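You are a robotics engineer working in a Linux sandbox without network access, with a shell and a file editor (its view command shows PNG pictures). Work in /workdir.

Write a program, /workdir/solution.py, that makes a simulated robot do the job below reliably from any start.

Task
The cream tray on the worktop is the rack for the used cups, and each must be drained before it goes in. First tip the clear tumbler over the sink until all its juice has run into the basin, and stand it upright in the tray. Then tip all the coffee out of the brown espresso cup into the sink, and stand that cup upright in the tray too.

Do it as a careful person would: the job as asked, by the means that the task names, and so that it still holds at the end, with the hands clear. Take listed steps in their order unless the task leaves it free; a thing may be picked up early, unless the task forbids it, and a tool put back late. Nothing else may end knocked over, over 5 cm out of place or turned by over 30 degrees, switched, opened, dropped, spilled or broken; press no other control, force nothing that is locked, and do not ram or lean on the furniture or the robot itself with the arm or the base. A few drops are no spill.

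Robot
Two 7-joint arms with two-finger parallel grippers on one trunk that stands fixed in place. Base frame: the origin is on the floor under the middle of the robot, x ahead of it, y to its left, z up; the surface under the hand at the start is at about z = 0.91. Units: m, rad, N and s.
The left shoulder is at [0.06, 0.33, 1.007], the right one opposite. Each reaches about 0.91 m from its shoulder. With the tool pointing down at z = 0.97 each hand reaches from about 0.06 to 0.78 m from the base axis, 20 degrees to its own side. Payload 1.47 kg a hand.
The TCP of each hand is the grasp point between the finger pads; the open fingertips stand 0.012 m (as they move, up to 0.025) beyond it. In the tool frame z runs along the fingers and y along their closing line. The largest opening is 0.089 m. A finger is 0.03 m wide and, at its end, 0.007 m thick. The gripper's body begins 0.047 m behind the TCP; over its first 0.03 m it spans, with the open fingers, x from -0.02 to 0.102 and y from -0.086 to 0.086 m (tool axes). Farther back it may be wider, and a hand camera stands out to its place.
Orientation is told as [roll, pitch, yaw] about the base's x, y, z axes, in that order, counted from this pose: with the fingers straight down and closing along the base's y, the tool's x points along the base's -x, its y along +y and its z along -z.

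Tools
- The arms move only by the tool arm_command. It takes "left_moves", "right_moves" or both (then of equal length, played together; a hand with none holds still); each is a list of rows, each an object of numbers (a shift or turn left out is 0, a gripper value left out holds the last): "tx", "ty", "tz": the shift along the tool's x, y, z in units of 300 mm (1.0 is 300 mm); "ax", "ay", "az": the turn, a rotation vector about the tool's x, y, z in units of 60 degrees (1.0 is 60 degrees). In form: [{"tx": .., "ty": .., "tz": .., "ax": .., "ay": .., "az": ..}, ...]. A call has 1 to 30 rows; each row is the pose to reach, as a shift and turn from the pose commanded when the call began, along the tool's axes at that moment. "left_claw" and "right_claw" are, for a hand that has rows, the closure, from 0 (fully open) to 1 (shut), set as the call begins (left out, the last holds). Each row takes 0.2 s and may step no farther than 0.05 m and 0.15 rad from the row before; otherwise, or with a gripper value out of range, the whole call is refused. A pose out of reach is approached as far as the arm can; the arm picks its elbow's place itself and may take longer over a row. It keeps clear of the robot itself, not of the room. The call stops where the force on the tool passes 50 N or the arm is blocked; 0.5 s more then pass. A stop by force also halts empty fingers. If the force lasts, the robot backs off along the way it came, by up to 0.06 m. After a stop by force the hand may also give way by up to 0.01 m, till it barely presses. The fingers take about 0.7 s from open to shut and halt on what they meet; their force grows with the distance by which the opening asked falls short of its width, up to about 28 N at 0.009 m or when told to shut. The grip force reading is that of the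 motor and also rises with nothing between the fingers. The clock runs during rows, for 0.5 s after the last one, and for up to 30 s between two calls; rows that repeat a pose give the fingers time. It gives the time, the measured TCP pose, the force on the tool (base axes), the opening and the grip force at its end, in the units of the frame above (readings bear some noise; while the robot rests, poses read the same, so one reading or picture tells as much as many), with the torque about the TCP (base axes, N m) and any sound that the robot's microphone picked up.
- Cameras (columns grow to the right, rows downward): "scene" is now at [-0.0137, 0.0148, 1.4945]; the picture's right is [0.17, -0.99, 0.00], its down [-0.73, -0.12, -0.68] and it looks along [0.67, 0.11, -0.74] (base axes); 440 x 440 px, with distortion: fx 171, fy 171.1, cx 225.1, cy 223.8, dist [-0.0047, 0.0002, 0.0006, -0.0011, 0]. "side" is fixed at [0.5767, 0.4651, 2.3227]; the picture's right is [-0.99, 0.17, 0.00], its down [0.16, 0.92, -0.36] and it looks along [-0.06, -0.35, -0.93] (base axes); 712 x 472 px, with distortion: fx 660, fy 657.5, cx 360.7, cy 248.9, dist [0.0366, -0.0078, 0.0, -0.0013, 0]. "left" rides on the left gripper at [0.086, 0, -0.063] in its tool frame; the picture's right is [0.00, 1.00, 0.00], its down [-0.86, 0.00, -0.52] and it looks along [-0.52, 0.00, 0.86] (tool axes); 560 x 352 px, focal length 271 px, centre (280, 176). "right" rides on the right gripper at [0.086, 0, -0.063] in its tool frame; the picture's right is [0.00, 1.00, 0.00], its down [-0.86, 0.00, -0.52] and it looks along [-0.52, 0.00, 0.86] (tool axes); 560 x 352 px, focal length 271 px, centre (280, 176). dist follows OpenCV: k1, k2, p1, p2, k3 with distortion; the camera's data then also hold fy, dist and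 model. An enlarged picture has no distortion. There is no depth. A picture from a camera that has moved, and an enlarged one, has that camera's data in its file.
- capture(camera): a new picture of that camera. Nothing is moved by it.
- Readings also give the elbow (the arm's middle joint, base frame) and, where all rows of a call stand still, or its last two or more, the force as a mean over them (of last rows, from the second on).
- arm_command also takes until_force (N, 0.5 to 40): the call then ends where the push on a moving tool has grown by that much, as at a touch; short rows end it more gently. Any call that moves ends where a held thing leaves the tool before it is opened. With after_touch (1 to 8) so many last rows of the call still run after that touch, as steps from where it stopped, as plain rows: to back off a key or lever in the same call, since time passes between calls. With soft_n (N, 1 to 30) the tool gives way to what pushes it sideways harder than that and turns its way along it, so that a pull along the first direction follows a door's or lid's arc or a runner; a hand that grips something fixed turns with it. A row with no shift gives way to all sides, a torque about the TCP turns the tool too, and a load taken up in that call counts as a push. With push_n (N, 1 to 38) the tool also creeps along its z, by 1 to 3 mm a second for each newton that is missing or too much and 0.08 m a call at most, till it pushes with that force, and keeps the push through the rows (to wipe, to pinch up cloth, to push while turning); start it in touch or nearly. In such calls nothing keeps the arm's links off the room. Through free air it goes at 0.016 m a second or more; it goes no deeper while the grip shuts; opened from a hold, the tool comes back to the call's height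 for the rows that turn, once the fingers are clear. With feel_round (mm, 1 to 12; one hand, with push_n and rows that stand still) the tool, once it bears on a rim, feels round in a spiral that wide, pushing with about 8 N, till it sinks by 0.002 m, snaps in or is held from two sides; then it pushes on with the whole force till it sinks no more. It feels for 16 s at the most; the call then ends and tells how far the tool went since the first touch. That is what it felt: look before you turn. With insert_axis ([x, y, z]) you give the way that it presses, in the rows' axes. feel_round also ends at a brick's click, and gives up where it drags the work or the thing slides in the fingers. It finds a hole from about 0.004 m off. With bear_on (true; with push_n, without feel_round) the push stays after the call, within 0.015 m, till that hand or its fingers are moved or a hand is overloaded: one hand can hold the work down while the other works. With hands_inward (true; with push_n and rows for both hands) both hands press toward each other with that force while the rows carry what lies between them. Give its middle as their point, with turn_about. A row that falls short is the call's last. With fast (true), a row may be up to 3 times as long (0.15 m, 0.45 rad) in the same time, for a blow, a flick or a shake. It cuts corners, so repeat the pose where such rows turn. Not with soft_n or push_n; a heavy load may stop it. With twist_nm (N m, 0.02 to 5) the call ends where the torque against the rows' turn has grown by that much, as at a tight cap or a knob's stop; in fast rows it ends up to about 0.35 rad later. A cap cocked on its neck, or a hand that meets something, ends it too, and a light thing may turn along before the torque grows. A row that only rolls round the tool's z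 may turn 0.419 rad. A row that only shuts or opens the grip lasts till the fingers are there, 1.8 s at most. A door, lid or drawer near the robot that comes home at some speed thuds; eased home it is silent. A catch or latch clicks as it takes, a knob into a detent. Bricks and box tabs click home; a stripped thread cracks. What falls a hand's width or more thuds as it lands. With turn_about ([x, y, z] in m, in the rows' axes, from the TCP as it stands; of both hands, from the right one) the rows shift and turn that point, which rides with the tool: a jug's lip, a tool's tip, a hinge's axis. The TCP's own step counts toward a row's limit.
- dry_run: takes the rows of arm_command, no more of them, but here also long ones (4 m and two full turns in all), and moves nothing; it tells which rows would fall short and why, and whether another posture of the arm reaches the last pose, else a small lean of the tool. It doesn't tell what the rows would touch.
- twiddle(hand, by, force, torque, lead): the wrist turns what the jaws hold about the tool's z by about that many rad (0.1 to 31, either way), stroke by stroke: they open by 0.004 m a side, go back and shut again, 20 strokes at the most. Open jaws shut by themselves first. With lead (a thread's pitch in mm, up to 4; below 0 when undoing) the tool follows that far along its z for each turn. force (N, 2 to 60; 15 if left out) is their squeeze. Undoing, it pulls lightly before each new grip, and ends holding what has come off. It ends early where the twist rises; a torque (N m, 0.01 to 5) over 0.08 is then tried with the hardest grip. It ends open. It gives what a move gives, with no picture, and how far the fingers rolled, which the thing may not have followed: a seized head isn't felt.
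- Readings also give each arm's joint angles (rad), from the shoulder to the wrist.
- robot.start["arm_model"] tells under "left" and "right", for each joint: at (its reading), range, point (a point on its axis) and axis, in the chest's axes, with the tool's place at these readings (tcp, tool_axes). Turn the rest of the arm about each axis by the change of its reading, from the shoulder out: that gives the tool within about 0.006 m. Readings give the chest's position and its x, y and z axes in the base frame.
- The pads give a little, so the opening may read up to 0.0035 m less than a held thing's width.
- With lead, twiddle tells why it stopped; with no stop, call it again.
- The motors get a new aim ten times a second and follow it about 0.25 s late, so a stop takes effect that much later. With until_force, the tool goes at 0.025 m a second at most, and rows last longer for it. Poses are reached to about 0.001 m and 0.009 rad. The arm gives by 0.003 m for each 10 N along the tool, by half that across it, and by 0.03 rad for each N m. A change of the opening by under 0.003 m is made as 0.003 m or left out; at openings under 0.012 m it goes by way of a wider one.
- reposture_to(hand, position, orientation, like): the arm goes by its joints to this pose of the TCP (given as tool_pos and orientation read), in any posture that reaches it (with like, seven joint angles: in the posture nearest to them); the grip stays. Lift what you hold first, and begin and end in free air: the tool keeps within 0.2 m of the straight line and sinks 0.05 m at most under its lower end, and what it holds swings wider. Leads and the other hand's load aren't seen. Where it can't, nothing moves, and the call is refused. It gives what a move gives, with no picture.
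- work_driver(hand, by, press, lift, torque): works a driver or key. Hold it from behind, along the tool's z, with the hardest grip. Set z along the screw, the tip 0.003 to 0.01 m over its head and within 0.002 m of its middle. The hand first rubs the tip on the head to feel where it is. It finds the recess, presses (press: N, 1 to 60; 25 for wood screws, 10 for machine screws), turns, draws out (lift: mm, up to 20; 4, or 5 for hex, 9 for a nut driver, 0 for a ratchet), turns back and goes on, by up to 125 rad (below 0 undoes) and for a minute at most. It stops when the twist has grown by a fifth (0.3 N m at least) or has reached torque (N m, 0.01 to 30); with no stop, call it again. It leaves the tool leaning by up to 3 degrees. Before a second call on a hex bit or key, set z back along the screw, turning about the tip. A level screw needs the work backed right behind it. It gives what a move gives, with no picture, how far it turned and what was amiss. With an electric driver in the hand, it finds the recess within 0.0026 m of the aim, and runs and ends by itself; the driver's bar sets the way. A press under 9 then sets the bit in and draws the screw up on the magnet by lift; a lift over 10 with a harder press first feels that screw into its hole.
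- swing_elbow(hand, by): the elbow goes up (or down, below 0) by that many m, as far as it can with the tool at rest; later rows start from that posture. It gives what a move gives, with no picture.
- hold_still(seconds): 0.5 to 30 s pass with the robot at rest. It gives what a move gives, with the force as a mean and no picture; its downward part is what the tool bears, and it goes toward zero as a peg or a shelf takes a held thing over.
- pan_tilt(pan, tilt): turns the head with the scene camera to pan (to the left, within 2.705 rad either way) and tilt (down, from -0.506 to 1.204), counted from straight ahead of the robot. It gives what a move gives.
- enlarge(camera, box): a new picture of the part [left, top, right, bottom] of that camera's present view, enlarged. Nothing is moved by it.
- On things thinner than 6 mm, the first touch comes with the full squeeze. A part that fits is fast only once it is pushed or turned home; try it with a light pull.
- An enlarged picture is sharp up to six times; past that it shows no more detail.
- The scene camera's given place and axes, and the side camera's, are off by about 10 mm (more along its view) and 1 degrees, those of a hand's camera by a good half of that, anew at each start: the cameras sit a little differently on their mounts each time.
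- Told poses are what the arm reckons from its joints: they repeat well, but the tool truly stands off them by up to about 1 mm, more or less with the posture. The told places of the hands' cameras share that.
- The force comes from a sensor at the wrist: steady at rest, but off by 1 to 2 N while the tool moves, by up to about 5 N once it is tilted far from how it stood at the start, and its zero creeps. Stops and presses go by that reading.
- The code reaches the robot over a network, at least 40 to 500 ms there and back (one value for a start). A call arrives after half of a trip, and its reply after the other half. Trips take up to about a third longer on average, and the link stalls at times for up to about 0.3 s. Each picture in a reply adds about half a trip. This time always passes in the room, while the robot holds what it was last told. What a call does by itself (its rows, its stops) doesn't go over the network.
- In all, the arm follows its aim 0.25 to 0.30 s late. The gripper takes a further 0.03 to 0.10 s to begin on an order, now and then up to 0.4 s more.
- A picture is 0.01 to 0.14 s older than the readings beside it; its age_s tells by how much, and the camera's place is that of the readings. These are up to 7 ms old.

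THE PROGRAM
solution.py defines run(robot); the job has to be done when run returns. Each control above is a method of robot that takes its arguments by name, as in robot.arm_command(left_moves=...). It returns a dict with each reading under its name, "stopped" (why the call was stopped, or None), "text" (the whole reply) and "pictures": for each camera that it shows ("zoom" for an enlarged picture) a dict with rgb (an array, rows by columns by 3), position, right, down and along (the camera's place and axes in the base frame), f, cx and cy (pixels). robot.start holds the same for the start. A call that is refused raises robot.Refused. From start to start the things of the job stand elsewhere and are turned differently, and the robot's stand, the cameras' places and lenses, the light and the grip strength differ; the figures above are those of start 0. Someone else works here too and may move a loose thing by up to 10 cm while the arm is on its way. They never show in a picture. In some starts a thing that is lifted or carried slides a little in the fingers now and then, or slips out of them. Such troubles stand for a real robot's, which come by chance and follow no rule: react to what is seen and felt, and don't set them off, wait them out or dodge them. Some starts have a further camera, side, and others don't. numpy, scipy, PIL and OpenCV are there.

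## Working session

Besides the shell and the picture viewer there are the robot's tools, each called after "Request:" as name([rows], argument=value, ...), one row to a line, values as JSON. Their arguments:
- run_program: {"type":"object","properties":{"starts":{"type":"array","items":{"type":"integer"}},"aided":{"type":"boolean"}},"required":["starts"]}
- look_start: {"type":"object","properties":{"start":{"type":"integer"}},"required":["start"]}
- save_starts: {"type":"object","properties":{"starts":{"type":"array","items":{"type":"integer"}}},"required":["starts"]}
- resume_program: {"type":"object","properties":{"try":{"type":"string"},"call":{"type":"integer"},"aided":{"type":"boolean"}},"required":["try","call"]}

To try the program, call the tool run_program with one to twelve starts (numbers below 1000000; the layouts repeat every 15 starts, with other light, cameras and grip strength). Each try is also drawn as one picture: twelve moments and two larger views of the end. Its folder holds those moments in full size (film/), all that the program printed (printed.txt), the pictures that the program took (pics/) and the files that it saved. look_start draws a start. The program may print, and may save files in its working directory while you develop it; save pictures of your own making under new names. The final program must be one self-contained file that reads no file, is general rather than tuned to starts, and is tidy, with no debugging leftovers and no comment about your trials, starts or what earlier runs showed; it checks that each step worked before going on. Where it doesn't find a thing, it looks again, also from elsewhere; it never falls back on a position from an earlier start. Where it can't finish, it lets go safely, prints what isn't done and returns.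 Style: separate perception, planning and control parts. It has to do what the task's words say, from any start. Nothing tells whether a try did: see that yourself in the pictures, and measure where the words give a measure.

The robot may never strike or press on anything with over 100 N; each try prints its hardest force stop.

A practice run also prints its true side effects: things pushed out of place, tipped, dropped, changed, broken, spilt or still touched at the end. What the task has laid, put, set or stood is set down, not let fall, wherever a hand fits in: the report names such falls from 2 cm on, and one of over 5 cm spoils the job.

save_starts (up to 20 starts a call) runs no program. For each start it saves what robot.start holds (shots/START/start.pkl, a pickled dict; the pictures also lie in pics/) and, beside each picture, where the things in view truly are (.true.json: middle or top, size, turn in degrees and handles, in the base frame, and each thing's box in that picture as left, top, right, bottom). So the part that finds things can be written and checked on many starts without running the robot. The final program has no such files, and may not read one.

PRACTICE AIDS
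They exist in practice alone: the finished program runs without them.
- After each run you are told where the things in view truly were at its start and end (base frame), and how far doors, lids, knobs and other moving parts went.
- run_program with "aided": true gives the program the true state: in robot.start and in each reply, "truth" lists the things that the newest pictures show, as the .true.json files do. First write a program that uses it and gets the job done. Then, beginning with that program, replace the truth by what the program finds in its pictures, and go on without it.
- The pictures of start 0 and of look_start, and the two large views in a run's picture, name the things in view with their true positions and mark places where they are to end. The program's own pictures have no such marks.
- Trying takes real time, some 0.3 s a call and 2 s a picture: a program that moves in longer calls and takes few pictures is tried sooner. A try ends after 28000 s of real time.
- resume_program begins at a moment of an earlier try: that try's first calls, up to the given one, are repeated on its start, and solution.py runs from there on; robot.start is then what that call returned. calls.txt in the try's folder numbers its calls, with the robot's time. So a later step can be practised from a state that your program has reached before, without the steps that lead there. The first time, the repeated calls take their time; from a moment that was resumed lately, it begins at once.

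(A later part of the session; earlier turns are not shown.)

View /workdir/view/plans.png

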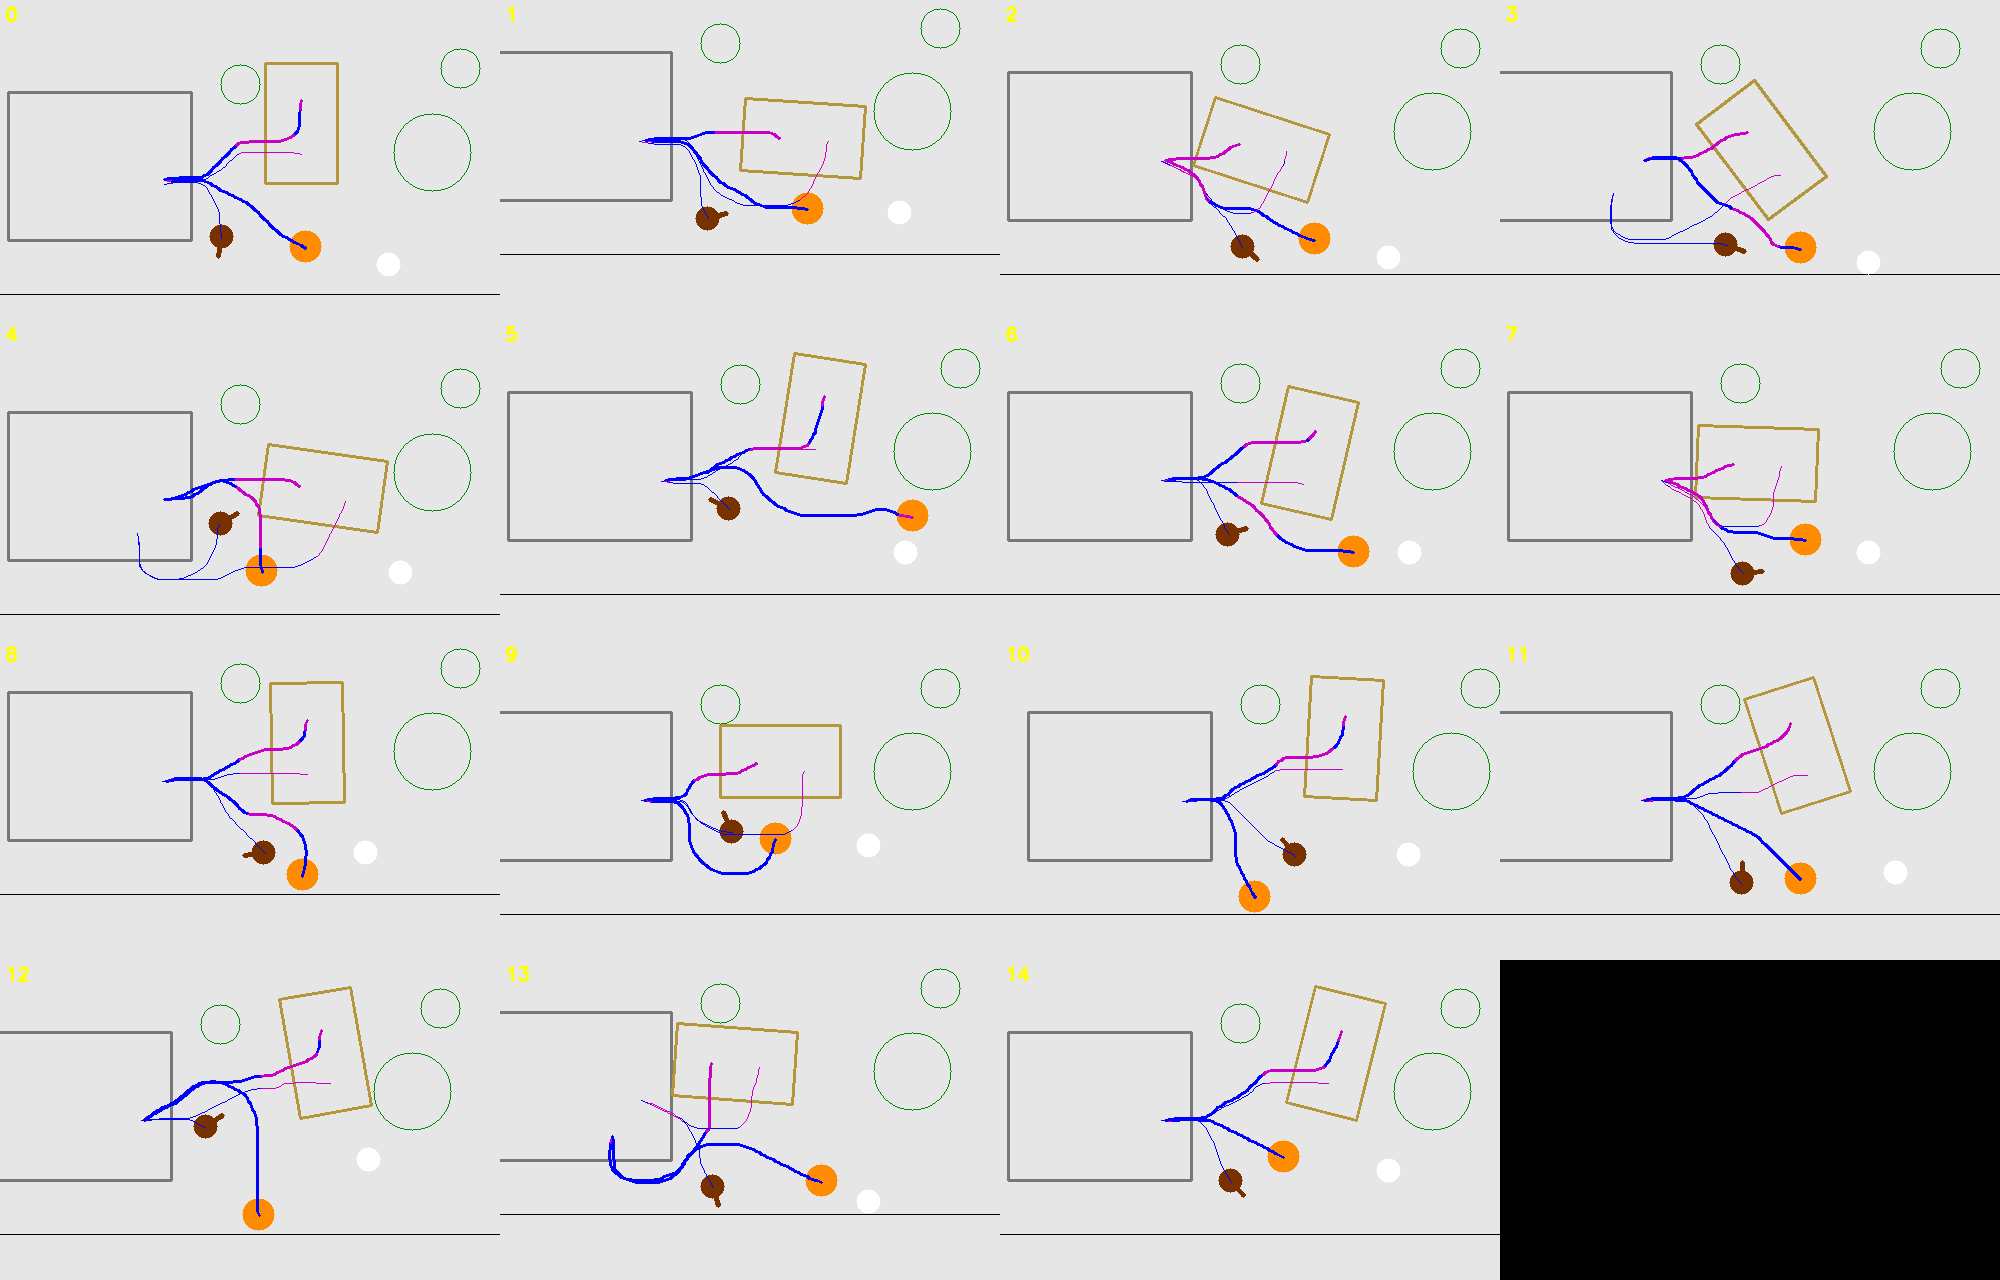

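```bash
cd /workdir && ls && cat build.sh && wc -l src/* && cat src/00_head.py && cat src/30_control.py
```

```text
build.sh
dev
pics
runs
shots
solution.py
src
start0
view
#!/bin/sh
# ./build.sh [extra files]: concatenates the parts into solution.py
cd /workdir && cat src/00_head.py src/10_see.py src/20_plan.py src/30_control.py "$@" > solution.py && python -c "import ast;ast.parse(open('solution.py').read())"
  248 src/00_head.py
  436 src/10_see.py
  437 src/20_plan.py
  346 src/30_control.py
 1467 total
"""Drain a tumbler and an espresso cup into the sink and stand both in the tray.

The right arm does the job; the left one only stands aside. Each vessel is taken by its
sides with the hand leaning and its camera on top, so that the camera looks into the vessel.

Parts: shared geometry, perception (pictures -> things), planning (things -> hand paths)
and control (paths -> robot calls, with a check after every step).
Units are metres and radians, in the robot's base frame unless a name says otherwise.
"""
from copy import copy
from dataclasses import dataclass, field, replace
from heapq import heapify, heappop, heappush
from itertools import islice, product, tee
from typing import NamedTuple

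import cv2
import numpy as np
from scipy import ndimage
from scipy.optimize import least_squares
from scipy.sparse import coo_matrix
from scipy.sparse.csgraph import dijkstra
from scipy.spatial import cKDTree
from scipy.spatial.transform import Rotation

# ======================================================================================
# Shared geometry
# ======================================================================================

EX, EY, EZ = np.eye(3)
WORKTOP = 0.91
OPEN_GAP = 0.089
TOOL_AT_REST = np.diag([-1.0, 1.0, -1.0])   # the tool's axes at orientation [0, 0, 0]

TRAY_HALF = np.array([0.15, 0.09])
TRAY_HEIGHT = 0.04
TRAY_WALL = 0.006
TRAY_FLOOR = WORKTOP + 0.004
BASIN_HALF = np.array([0.185, 0.228])
FRONT_EDGE = 0.32                            # from the middle of the basin to the worktop's front
HANDLE_REACH = 0.051                         # from a cup's axis to the tip of its handle


def deg(angle):
    return np.radians(angle)


def unit(vector):
    return vector / np.linalg.norm(vector)


def level(angle):
    """The level unit vector with this bearing."""
    return np.array([np.cos(angle), np.sin(angle), 0.0])


def bearing(vector):
    return np.arctan2(vector[1], vector[0])


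def wrap(angle):
    return (angle + np.pi) % (2 * np.pi) - np.pi


def at_height(xy, z):
    return np.array([xy[0], xy[1], z])


def turn(rotation_vector):
    return cv2.Rodrigues(np.asarray(rotation_vector, float))[0]


def turn_vector(matrix):
    return Rotation.from_matrix(matrix).as_rotvec()


def circle(centre, axis, radius, angles):
    """Points of a circle about an axis."""
    across = unit(np.cross(axis, EY if abs(axis[1]) < 0.9 else EX))
    spokes = np.outer(np.cos(angles), -across) + np.outer(np.sin(angles), np.cross(across, axis))
    return centre + radius * spokes


def round_angles(count):
    return np.arange(count) * 2 * np.pi / count


def fingertip(gap):
    """How far beyond the TCP the fingers end at this opening."""
    return np.interp(gap, [0.0, 0.06, OPEN_GAP], [0.025, 0.020, 0.012])


class Pose(NamedTuple):
    p: np.ndarray
    R: np.ndarray

    def moved(self, shift):
        return Pose(self.p + shift, self.R)

    def to_base(self, points):
        return points @ self.R.T + self.p

    def to_tool(self, points):
        return (points - self.p) @ self.R

    def then(self, local):
        """The pose that stands at `local` in this one's frame."""
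        return Pose(self.to_base(local.p), self.R @ local.R)

    def inverse(self):
        return Pose(-self.p @ self.R, self.R.T)


def angle_between(one, other):
    return np.linalg.norm(turn_vector(one.R.T @ other.R))


@dataclass(frozen=True)
class Vessel:
    """The shape of a kind of vessel, and where it is best held."""
    name: str
    rim_radius: float
    foot_radius: float
    height: float
    has_handle: bool
    grip_depth: float       # of the TCP under the rim

    def wall(self, foot, axis, margin):
        """Points on its wall."""
        return np.vstack([circle(foot + part * self.height * axis, axis,
                                 np.interp(part, [0, 1], [self.foot_radius, self.rim_radius]) + margin, round_angles(16))
                          for part in (0.0, 0.5, 1.0)])


TUMBLER = Vessel("tumbler", 0.040, 0.034, 0.092, False, 0.026)
CUP = Vessel("espresso cup", 0.031, 0.024, 0.058, True, 0.020)
WHITE_CUP = replace(CUP, name="white cup")


@dataclass(frozen=True)
class Standing:
    """A vessel that stands upright."""
    vessel: Vessel
    foot: np.ndarray        # the middle of its underside
    handle: float = None    # the bearing of its handle, if that is known

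    @property
    def rim(self):
        return self.foot + self.vessel.height * EZ

    def outline(self, margin=0.0):
        return self.vessel.wall(self.foot, EZ, margin)


@dataclass(frozen=True)
class Held:
    """A vessel in the hand, in the tool's frame."""
    vessel: Vessel
    rim: np.ndarray
    axis: np.ndarray
    handle: np.ndarray

    @property
    def foot(self):
        return self.rim - self.vessel.height * self.axis

    @classmethod
    def taken(cls, thing, pose):
        return cls(thing.vessel, pose.to_tool(thing.rim), EZ @ pose.R, level(thing.handle or 0.0) @ pose.R)

    def outline(self, margin=0.0):
        """Points on its wall and handle."""
        drops = (0.01, 0.025, 0.04) if self.vessel.has_handle else ()
        handle = [self.rim - drop * self.axis + HANDLE_REACH * self.handle for drop in drops]
        return np.vstack([self.vessel.wall(self.foot, self.axis, margin), *handle])


@dataclass(frozen=True)
class Rectangle:
    """A level rectangle: the tray, or the opening of the basin."""
    centre: np.ndarray
    yaw: float
    half: np.ndarray

    def to_base(self, local):
        return local @ turn(self.yaw * EZ)[:2, :2].T + self.centre

    def to_local(self, xy):
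        return (xy - self.centre) @ turn(self.yaw * EZ)[:2, :2]

    def margin(self, xy):
        """How far inside its outline points lie."""
        return np.min(self.half - np.abs(self.to_local(xy)), axis=-1)


@dataclass(frozen=True)
class Post:
    """An upright cylinder that stands on the worktop."""
    centre: np.ndarray
    radius: float
    height: float

    @property
    def top(self):
        return WORKTOP + self.height

    def distance(self, points):
        aside = np.linalg.norm(points[..., :2] - self.centre, axis=-1) - self.radius
        above = points[..., 2] - self.top
        return np.hypot(np.maximum(aside, 0), np.maximum(above, 0)) + np.minimum(np.maximum(aside, above), 0)


@dataclass(frozen=True)
class Block:
    """A box that is turned only about the vertical."""
    centre: np.ndarray
    yaw: float
    half: np.ndarray

    @property
    def top(self):
        return self.centre[2] + self.half[2]

    def distance(self, points):
        beyond = np.abs((points - self.centre) @ turn(self.yaw * EZ)) - self.half
        return np.linalg.norm(np.maximum(beyond, 0), axis=-1) + np.minimum(beyond.max(axis=-1), 0)


@dataclass
class Scene:
    """What has been seen so far."""
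    basin: Rectangle = None
    tray: Rectangle = None
    vessels: dict = field(default_factory=dict)     # Vessel -> Standing
    clutter: list = field(default_factory=list)     # Posts
    tray_in_doubt: bool = True                      # it has not shown yet, or not where it should have
    changes: int = 0                                # how often a thing has turned up in a new place

    def in_tray(self, xy):
        return self.tray is not None and self.tray.margin(xy[:2]) > 0

    def floor(self, xy):
        """The height at which a thing stands there."""
        return TRAY_FLOOR if self.in_tray(xy) else WORKTOP

    def footing(self, xy):
        """How far places lie from the nearest drop: the basin or the worktop's front edge."""
        return np.minimum(-self.basin.margin(xy), self.basin.to_local(xy)[..., 0] + FRONT_EDGE)


# ======================================================================================
# Control
# ======================================================================================

# Where the left hand looks for the sink from; at the first place it is out of the way.
LEFT_LOOKOUTS = np.array([[0.27, 0.52, 1.27], [0.36, 0.40, 1.33], [0.36, 0.25, 1.33]])
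# Where the right hand looks over the worktop from: x, y, z, heading and pitch (degrees).
LOOKOUTS = np.array([[0.33, -0.22, 1.26, 0, 35], [0.50, -0.22, 1.21, 0, 46], [0.36, -0.02, 1.26, 15, 38],
                     [0.34, -0.42, 1.26, -10, 35], [0.50, -0.06, 1.23, 10, 46], [0.27, -0.15, 1.28, 0, 25]])
MOST_ROWS = 30
ATTEMPTS = 12
LEG = 0.1                   # a carried vessel is looked at after each such stretch


class Setback(Exception):
    """A step did not work, but may on a new attempt."""


class Impasse(Exception):
    """The job cannot go on."""


class Hand:
    """One arm with its gripper and camera."""

    def __init__(self, robot, side):
        self.robot, self.side, self.readings = robot, side, robot.start
        chest = Pose(np.array(robot.start["chest position"]), np.array(robot.start["chest axes"]).T)
        self.chain = Chain(robot.start["arm_model"][side], chest)
        self.mount, self.finger_pictures = None, [robot.start["pictures"][side]]

    @property
    def pose(self):
        axes = Rotation.from_euler("xyz", self.readings[f"{self.side}_orientation"]).as_matrix() @ TOOL_AT_REST
        return Pose(np.array(self.readings[f"{self.side}_tool_pos"]), axes)

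    @property
    def joints(self):
        return np.array(self.readings[f"{self.side}_joint angles"])

    @property
    def gap(self):
        return self.readings[f"{self.side}_finger_gap"]

    def view(self):
        """A new picture. The first ones also serve to find how the camera sits on its mount."""
        picture = self.robot.capture(camera=self.side)["pictures"][self.side]
        if self.mount is None and self.gap > OPEN_GAP - 0.002:
            self.finger_pictures.append(picture)
            self.mount = find_mount(self.finger_pictures)
        return View(picture, self.mount or NOMINAL_MOUNT)

    def moves(self, poses):
        start = self.pose
        rows = [np.r_[start.to_tool(pose.p) / 0.3, turn_vector(start.R.T @ pose.R) / deg(60)] for pose in poses]
        return {f"{self.side}_moves": [dict(zip(("tx", "ty", "tz", "ax", "ay", "az"), row.tolist())) for row in rows]}

    def can_reach(self, path):
        every = -(-len(path) // MOST_ROWS)
        return "every row is in reach" in self.robot.dry_run(**self.moves(path[::-every][::-1]))["text"]

    def play(self, poses, **options):
        """Runs one row for each pose; returns why the robot stopped, if it did."""
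        for first in range(0, len(poses), MOST_ROWS):
            self.readings = self.robot.arm_command(**self.moves(poses[first:first + MOST_ROWS]), **options)
            if self.readings["stopped"]:
                return self.readings["stopped"]
        return None

    def move(self, path, step=0.04, swing=0.12, **options):
        stopped = self.play(sample_path([self.pose] + path, step, swing, ramp=3), **options)
        if stopped or not self.is_near(path[-1], 0.01, 0.06):
            raise Setback(f"the {self.side} hand did not arrive ({stopped or 'it fell short'})")

    def is_near(self, pose, distance, angle):
        return np.linalg.norm(pose.p - self.pose.p) < distance and angle_between(pose, self.pose) < angle

    def wait(self, seconds):
        self.play([self.pose] * round(seconds / 0.2))

    def grip(self, closure):
        self.play([self.pose] * 4, **{f"{self.side}_claw": closure})


class Job:
    """Runs the steps of the job, and checks each before it goes on."""

    def __init__(self, robot):
        self.left, self.hand = Hand(robot, "left"), Hand(robot, "right")
        self.scene, self.drained = Scene(), set()
        self.held = self.held_at_first = None

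    # ---- Looking

    def take_in(self, view):
        """Brings the scene up to date; returns the standing vessels that the picture shows."""
        view = view.beyond_hand(self.hand.gap, self.held)
        update_tray(view, self.scene)
        standing = [vessel for vessel in (TUMBLER, CUP, WHITE_CUP) if self.held is None or vessel is not self.held.vessel]
        return {vessel for vessel in standing if update_vessel(view, self.scene, vessel)}

    def find_sink(self):
        """The left hand looks for the sink, and ends out of the way."""
        for place in LEFT_LOOKOUTS:
            self.left.move([Pose(place, TOOL_AT_REST)])
            self.scene.basin = find_basin(self.left.view().beyond_hand(self.left.gap))
            if self.scene.basin is not None:
                break
        if place[1] != LEFT_LOOKOUTS[0, 1]:
            self.left.move([Pose(LEFT_LOOKOUTS[0], TOOL_AT_REST)])
        if self.scene.basin is None:
            raise Impasse("the sink was not found")

    def turn_camera_outward(self):
        """Rolls the right hand half round, in the direction that its wrist allows."""
        self.hand.move([Pose(LOOKOUTS[0, :3], TOOL_AT_REST)])
        start = self.hand.pose
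        way = -np.sign(self.hand.joints[6]) * np.sign(self.hand.chain.forward(self.hand.joints)[2][6] @ start.R[:, 2])
        self.hand.move([start._replace(R=start.R @ turn(way * angle * EZ)) for angle in (1.5, 3.1)], swing=0.3)

    def go_to_lookout(self, x, y, z, heading, pitch):
        if self.held is None:
            axes, balls = leaning(deg(heading), deg(pitch)), hand_balls(OPEN_GAP)
        else:
            axes, balls = hanging(-self.held.axis, deg(heading)), loaded_balls(self.held)
        path = self.planner().way_to(Pose(np.array([x, y, z]), axes), balls, obstacles(self.scene))
        if path is not None:
            self.hand.move(path)
        return path is not None

    def survey(self, wanted, least=1):
        """Looks from one place after another until the tray and the wanted vessels have shown."""
        missing = set(wanted)
        nearest_first = sorted(LOOKOUTS[:2], key=lambda lookout: np.linalg.norm(lookout[:2] - self.hand.pose.p[:2]))
        for count, lookout in enumerate([*nearest_first, *LOOKOUTS[2:]], 1):
            if self.go_to_lookout(*lookout):
                view = self.hand.view()
                missing -= self.take_in(view)
                update_clutter(view.beyond_hand(self.hand.gap, self.held), self.scene)
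                if count >= least and not missing and not self.scene.tray_in_doubt:
                    return
        raise Impasse(f"the {missing.pop().name} was not found standing" if missing else "the tray was not found")

    def check_hold(self):
        """Makes sure that the vessel is still in the hand, and notes how it sits there."""
        view = self.hand.view()
        fit = fit_held(view, self.held)
        if not self.grips(self.held.vessel) or fit.support < 0.6:
            raise Setback(f"the {self.held.vessel.name} slipped")
        if np.linalg.norm(fit.params - self.held.rim) > 0.006:
            self.held = replace(self.held, rim=fit.params)
            self.scene.changes += 1
        self.take_in(view)
        return view

    def grips(self, vessel):
        return -0.01 < self.hand.gap - 2 * vessel.rim_radius < 0.005

    def has_slid(self):
        slide = self.held.rim - self.held_at_first.rim
        rise = slide @ self.held.axis
        return rise < -0.008 or np.linalg.norm(slide - rise * self.held.axis) > 0.012

    def foot(self):
        return self.hand.pose.to_base(self.held.foot)

    # ---- Moving

    def planner(self):
        return Planner(self.hand.chain, self.scene, self.hand.pose, self.hand.joints)

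    def choose(self, plans):
        """The first plan that the robot itself also finds within reach."""
        for path, sequel in islice(plans, 6):
            if self.hand.can_reach(path + sequel):
                return path, sequel
        raise Setback("no way was found")

    def carry(self, propose):
        """Carries the vessel stretch by stretch along a plan, and plans anew when something has changed."""
        for _ in range(ATTEMPTS):
            path, sequel = self.choose(propose(self.planner(), self.held))
            changes = self.scene.changes
            for leg in legs([self.hand.pose] + path, LEG):
                if self.has_slid() and not self.scene.in_tray(self.foot()):
                    raise Setback(f"the {self.held.vessel.name} slid in the fingers")
                self.hand.move(leg, step=0.016, swing=0.08)
                self.check_hold()
                if self.scene.tray_in_doubt:
                    self.survey([])
                    break
                if self.scene.changes != changes:
                    break
            else:
                return sequel
        raise Setback("things kept changing")

    def approach(self, vessel):
        """Brings the open hand just before a vessel, as seen from there; returns the way onto it."""
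        shown = False
        for _ in range(6):
            if vessel not in self.scene.vessels:
                self.survey([vessel])
            path, stroke = self.choose(self.planner().grasps(self.scene.vessels[vessel]))
            if shown and self.hand.is_near(path[-1], 0.02, 0.3):
                return path + stroke
            self.hand.move(path)
            shown = vessel in self.take_in(self.hand.view())
            if not shown:
                self.survey([vessel])
        raise Setback(f"the {vessel.name} did not stay in place")

    def take(self, vessel):
        path = self.approach(vessel)
        try:
            self.hand.move(path, step=0.005, swing=0.05, until_force=5)
            held = Held.taken(self.scene.vessels[vessel], self.hand.pose)
            fit = fit_held(self.hand.view(), held)
            if fit.support < 0.6 or np.linalg.norm(fit.params - held.rim) > 0.009:
                raise Setback(f"the {vessel.name} was not between the fingers")
            self.hand.grip(1.0)
            if not self.grips(vessel):
                raise Setback(f"the fingers did not close on the {vessel.name}")
        except Setback:
            self.hand.grip(0.0)
            self.hand.move([backed_off(path[-1])], step=0.02)
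            raise
        del self.scene.vessels[vessel]
        self.held = self.held_at_first = replace(held, rim=held.rim * [1, 0, 1])
        self.hand.move([self.hand.pose.moved(CARRY_LIFT * EZ)], step=0.01)
        self.check_hold()

    def tip(self, poses):
        """Tips the vessel out, lets it run dry, and rights it again."""
        try:
            self.hand.move(poses[1:], step=0.02, swing=0.08)
            self.hand.wait(1.2)
        finally:
            reached = np.argmin([angle_between(pose, self.hand.pose) for pose in poses])
            self.hand.move(poses[reached::-1])

    def drain(self):
        for _ in range(3):
            self.tip(self.carry(Planner.pours))
            if not holds_liquid(self.check_hold(), self.held):
                self.drained.add(self.held.vessel)
                return
        raise Setback(f"the {self.held.vessel.name} still holds liquid")

    def lower(self):
        """Lowers the vessel until it touches; tells whether it then stands on what should be under it."""
        start, floor = self.hand.pose, self.scene.floor(self.foot())
        height = max(self.foot()[2] - floor, 0.0)
        near = max(height - 0.015, 0.0)
        drops = np.r_[np.arange(0.005, near, 0.005), np.arange(near + 0.002, height + 0.014, 0.002)]
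        touched = self.hand.play([start.moved(-drop * EZ) for drop in drops], until_force=3)
        self.check_hold()
        if touched and self.foot()[2] - floor < 0.012:
            return True
        self.hand.move([start], step=0.016)
        return False

    def release(self):
        held, pose = self.held, self.hand.pose
        handle = bearing(pose.R @ held.handle) if held.vessel.has_handle else None
        foot = at_height(self.foot(), self.scene.floor(self.foot()))
        self.hand.grip(0.0)
        self.scene.vessels[held.vessel], self.held = Standing(held.vessel, foot, handle), None
        self.hand.move([backed_off(self.hand.pose)], step=0.02)
        if held.vessel not in self.take_in(self.hand.view()):
            self.survey([held.vessel])

    def stand_in_tray(self):
        for _ in range(3):
            self.carry(Planner.placings)
            if self.lower():
                return self.release()
        raise Setback(f"the {self.held.vessel.name} did not come to rest in the tray")

    def free_hand(self):
        """Stands what the hand holds on the worktop; a hand that has lost its vessel rises and opens."""
        for _ in range(3):
            if self.held is None:
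                return
            if self.hand.gap < 0.01:
                self.held = None
                self.hand.move([self.hand.pose.moved(0.1 * EZ)], step=0.02)
                return self.hand.grip(0.0)
            try:
                path, _ = self.choose(self.planner().rests(self.held))
                if np.linalg.norm(path[-1].p[:2] - self.hand.pose.p[:2]) > 0.005:
                    self.hand.move(path, step=0.016, swing=0.08)
                if self.lower():
                    return self.release()
            except Setback as setback:
                print(f"While setting down: {setback}.")
        raise Impasse(f"the {self.held.vessel.name} could not be set down")

    # ---- The job

    def is_racked(self, vessel):
        thing = self.scene.vessels.get(vessel)
        return thing is not None and self.scene.tray is not None and self.scene.tray.margin(thing.foot[:2]) > 0.02

    def left_to_do(self):
        return [vessel for vessel in (TUMBLER, CUP) if vessel not in self.drained or not self.is_racked(vessel)]

    def do(self):
        self.find_sink()
        self.turn_camera_outward()
        self.survey([TUMBLER, CUP], least=2)
        for _ in range(ATTEMPTS):
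            try:
                for vessel in self.left_to_do():
                    self.take(vessel)
                    if vessel not in self.drained:
                        self.drain()
                    self.stand_in_tray()
                    if not self.is_racked(vessel):
                        raise Setback(f"the {vessel.name} does not stand in the tray")
                self.survey([TUMBLER, CUP])
                if not self.left_to_do():
                    return
            except Setback as setback:
                print(f"Trying again: {setback}.")
                self.free_hand()
        raise Impasse("too many attempts failed")

    def give_up(self, reason):
        print(f"Stopped: {reason}.")
        try:
            self.free_hand()
            self.go_to_lookout(*LOOKOUTS[0])
        except (Setback, Impasse) as trouble:
            print(f"The hand is not clear: {trouble}.")
        for vessel in self.left_to_do():
            print(f"Not done: the {vessel.name} is not {'in the tray' if vessel in self.drained else 'drained'}.")


def run(robot):
    job = Job(robot)
    try:
        job.do()
    except (Setback, Impasse, robot.Refused) as reason:
        job.give_up(reason)
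```

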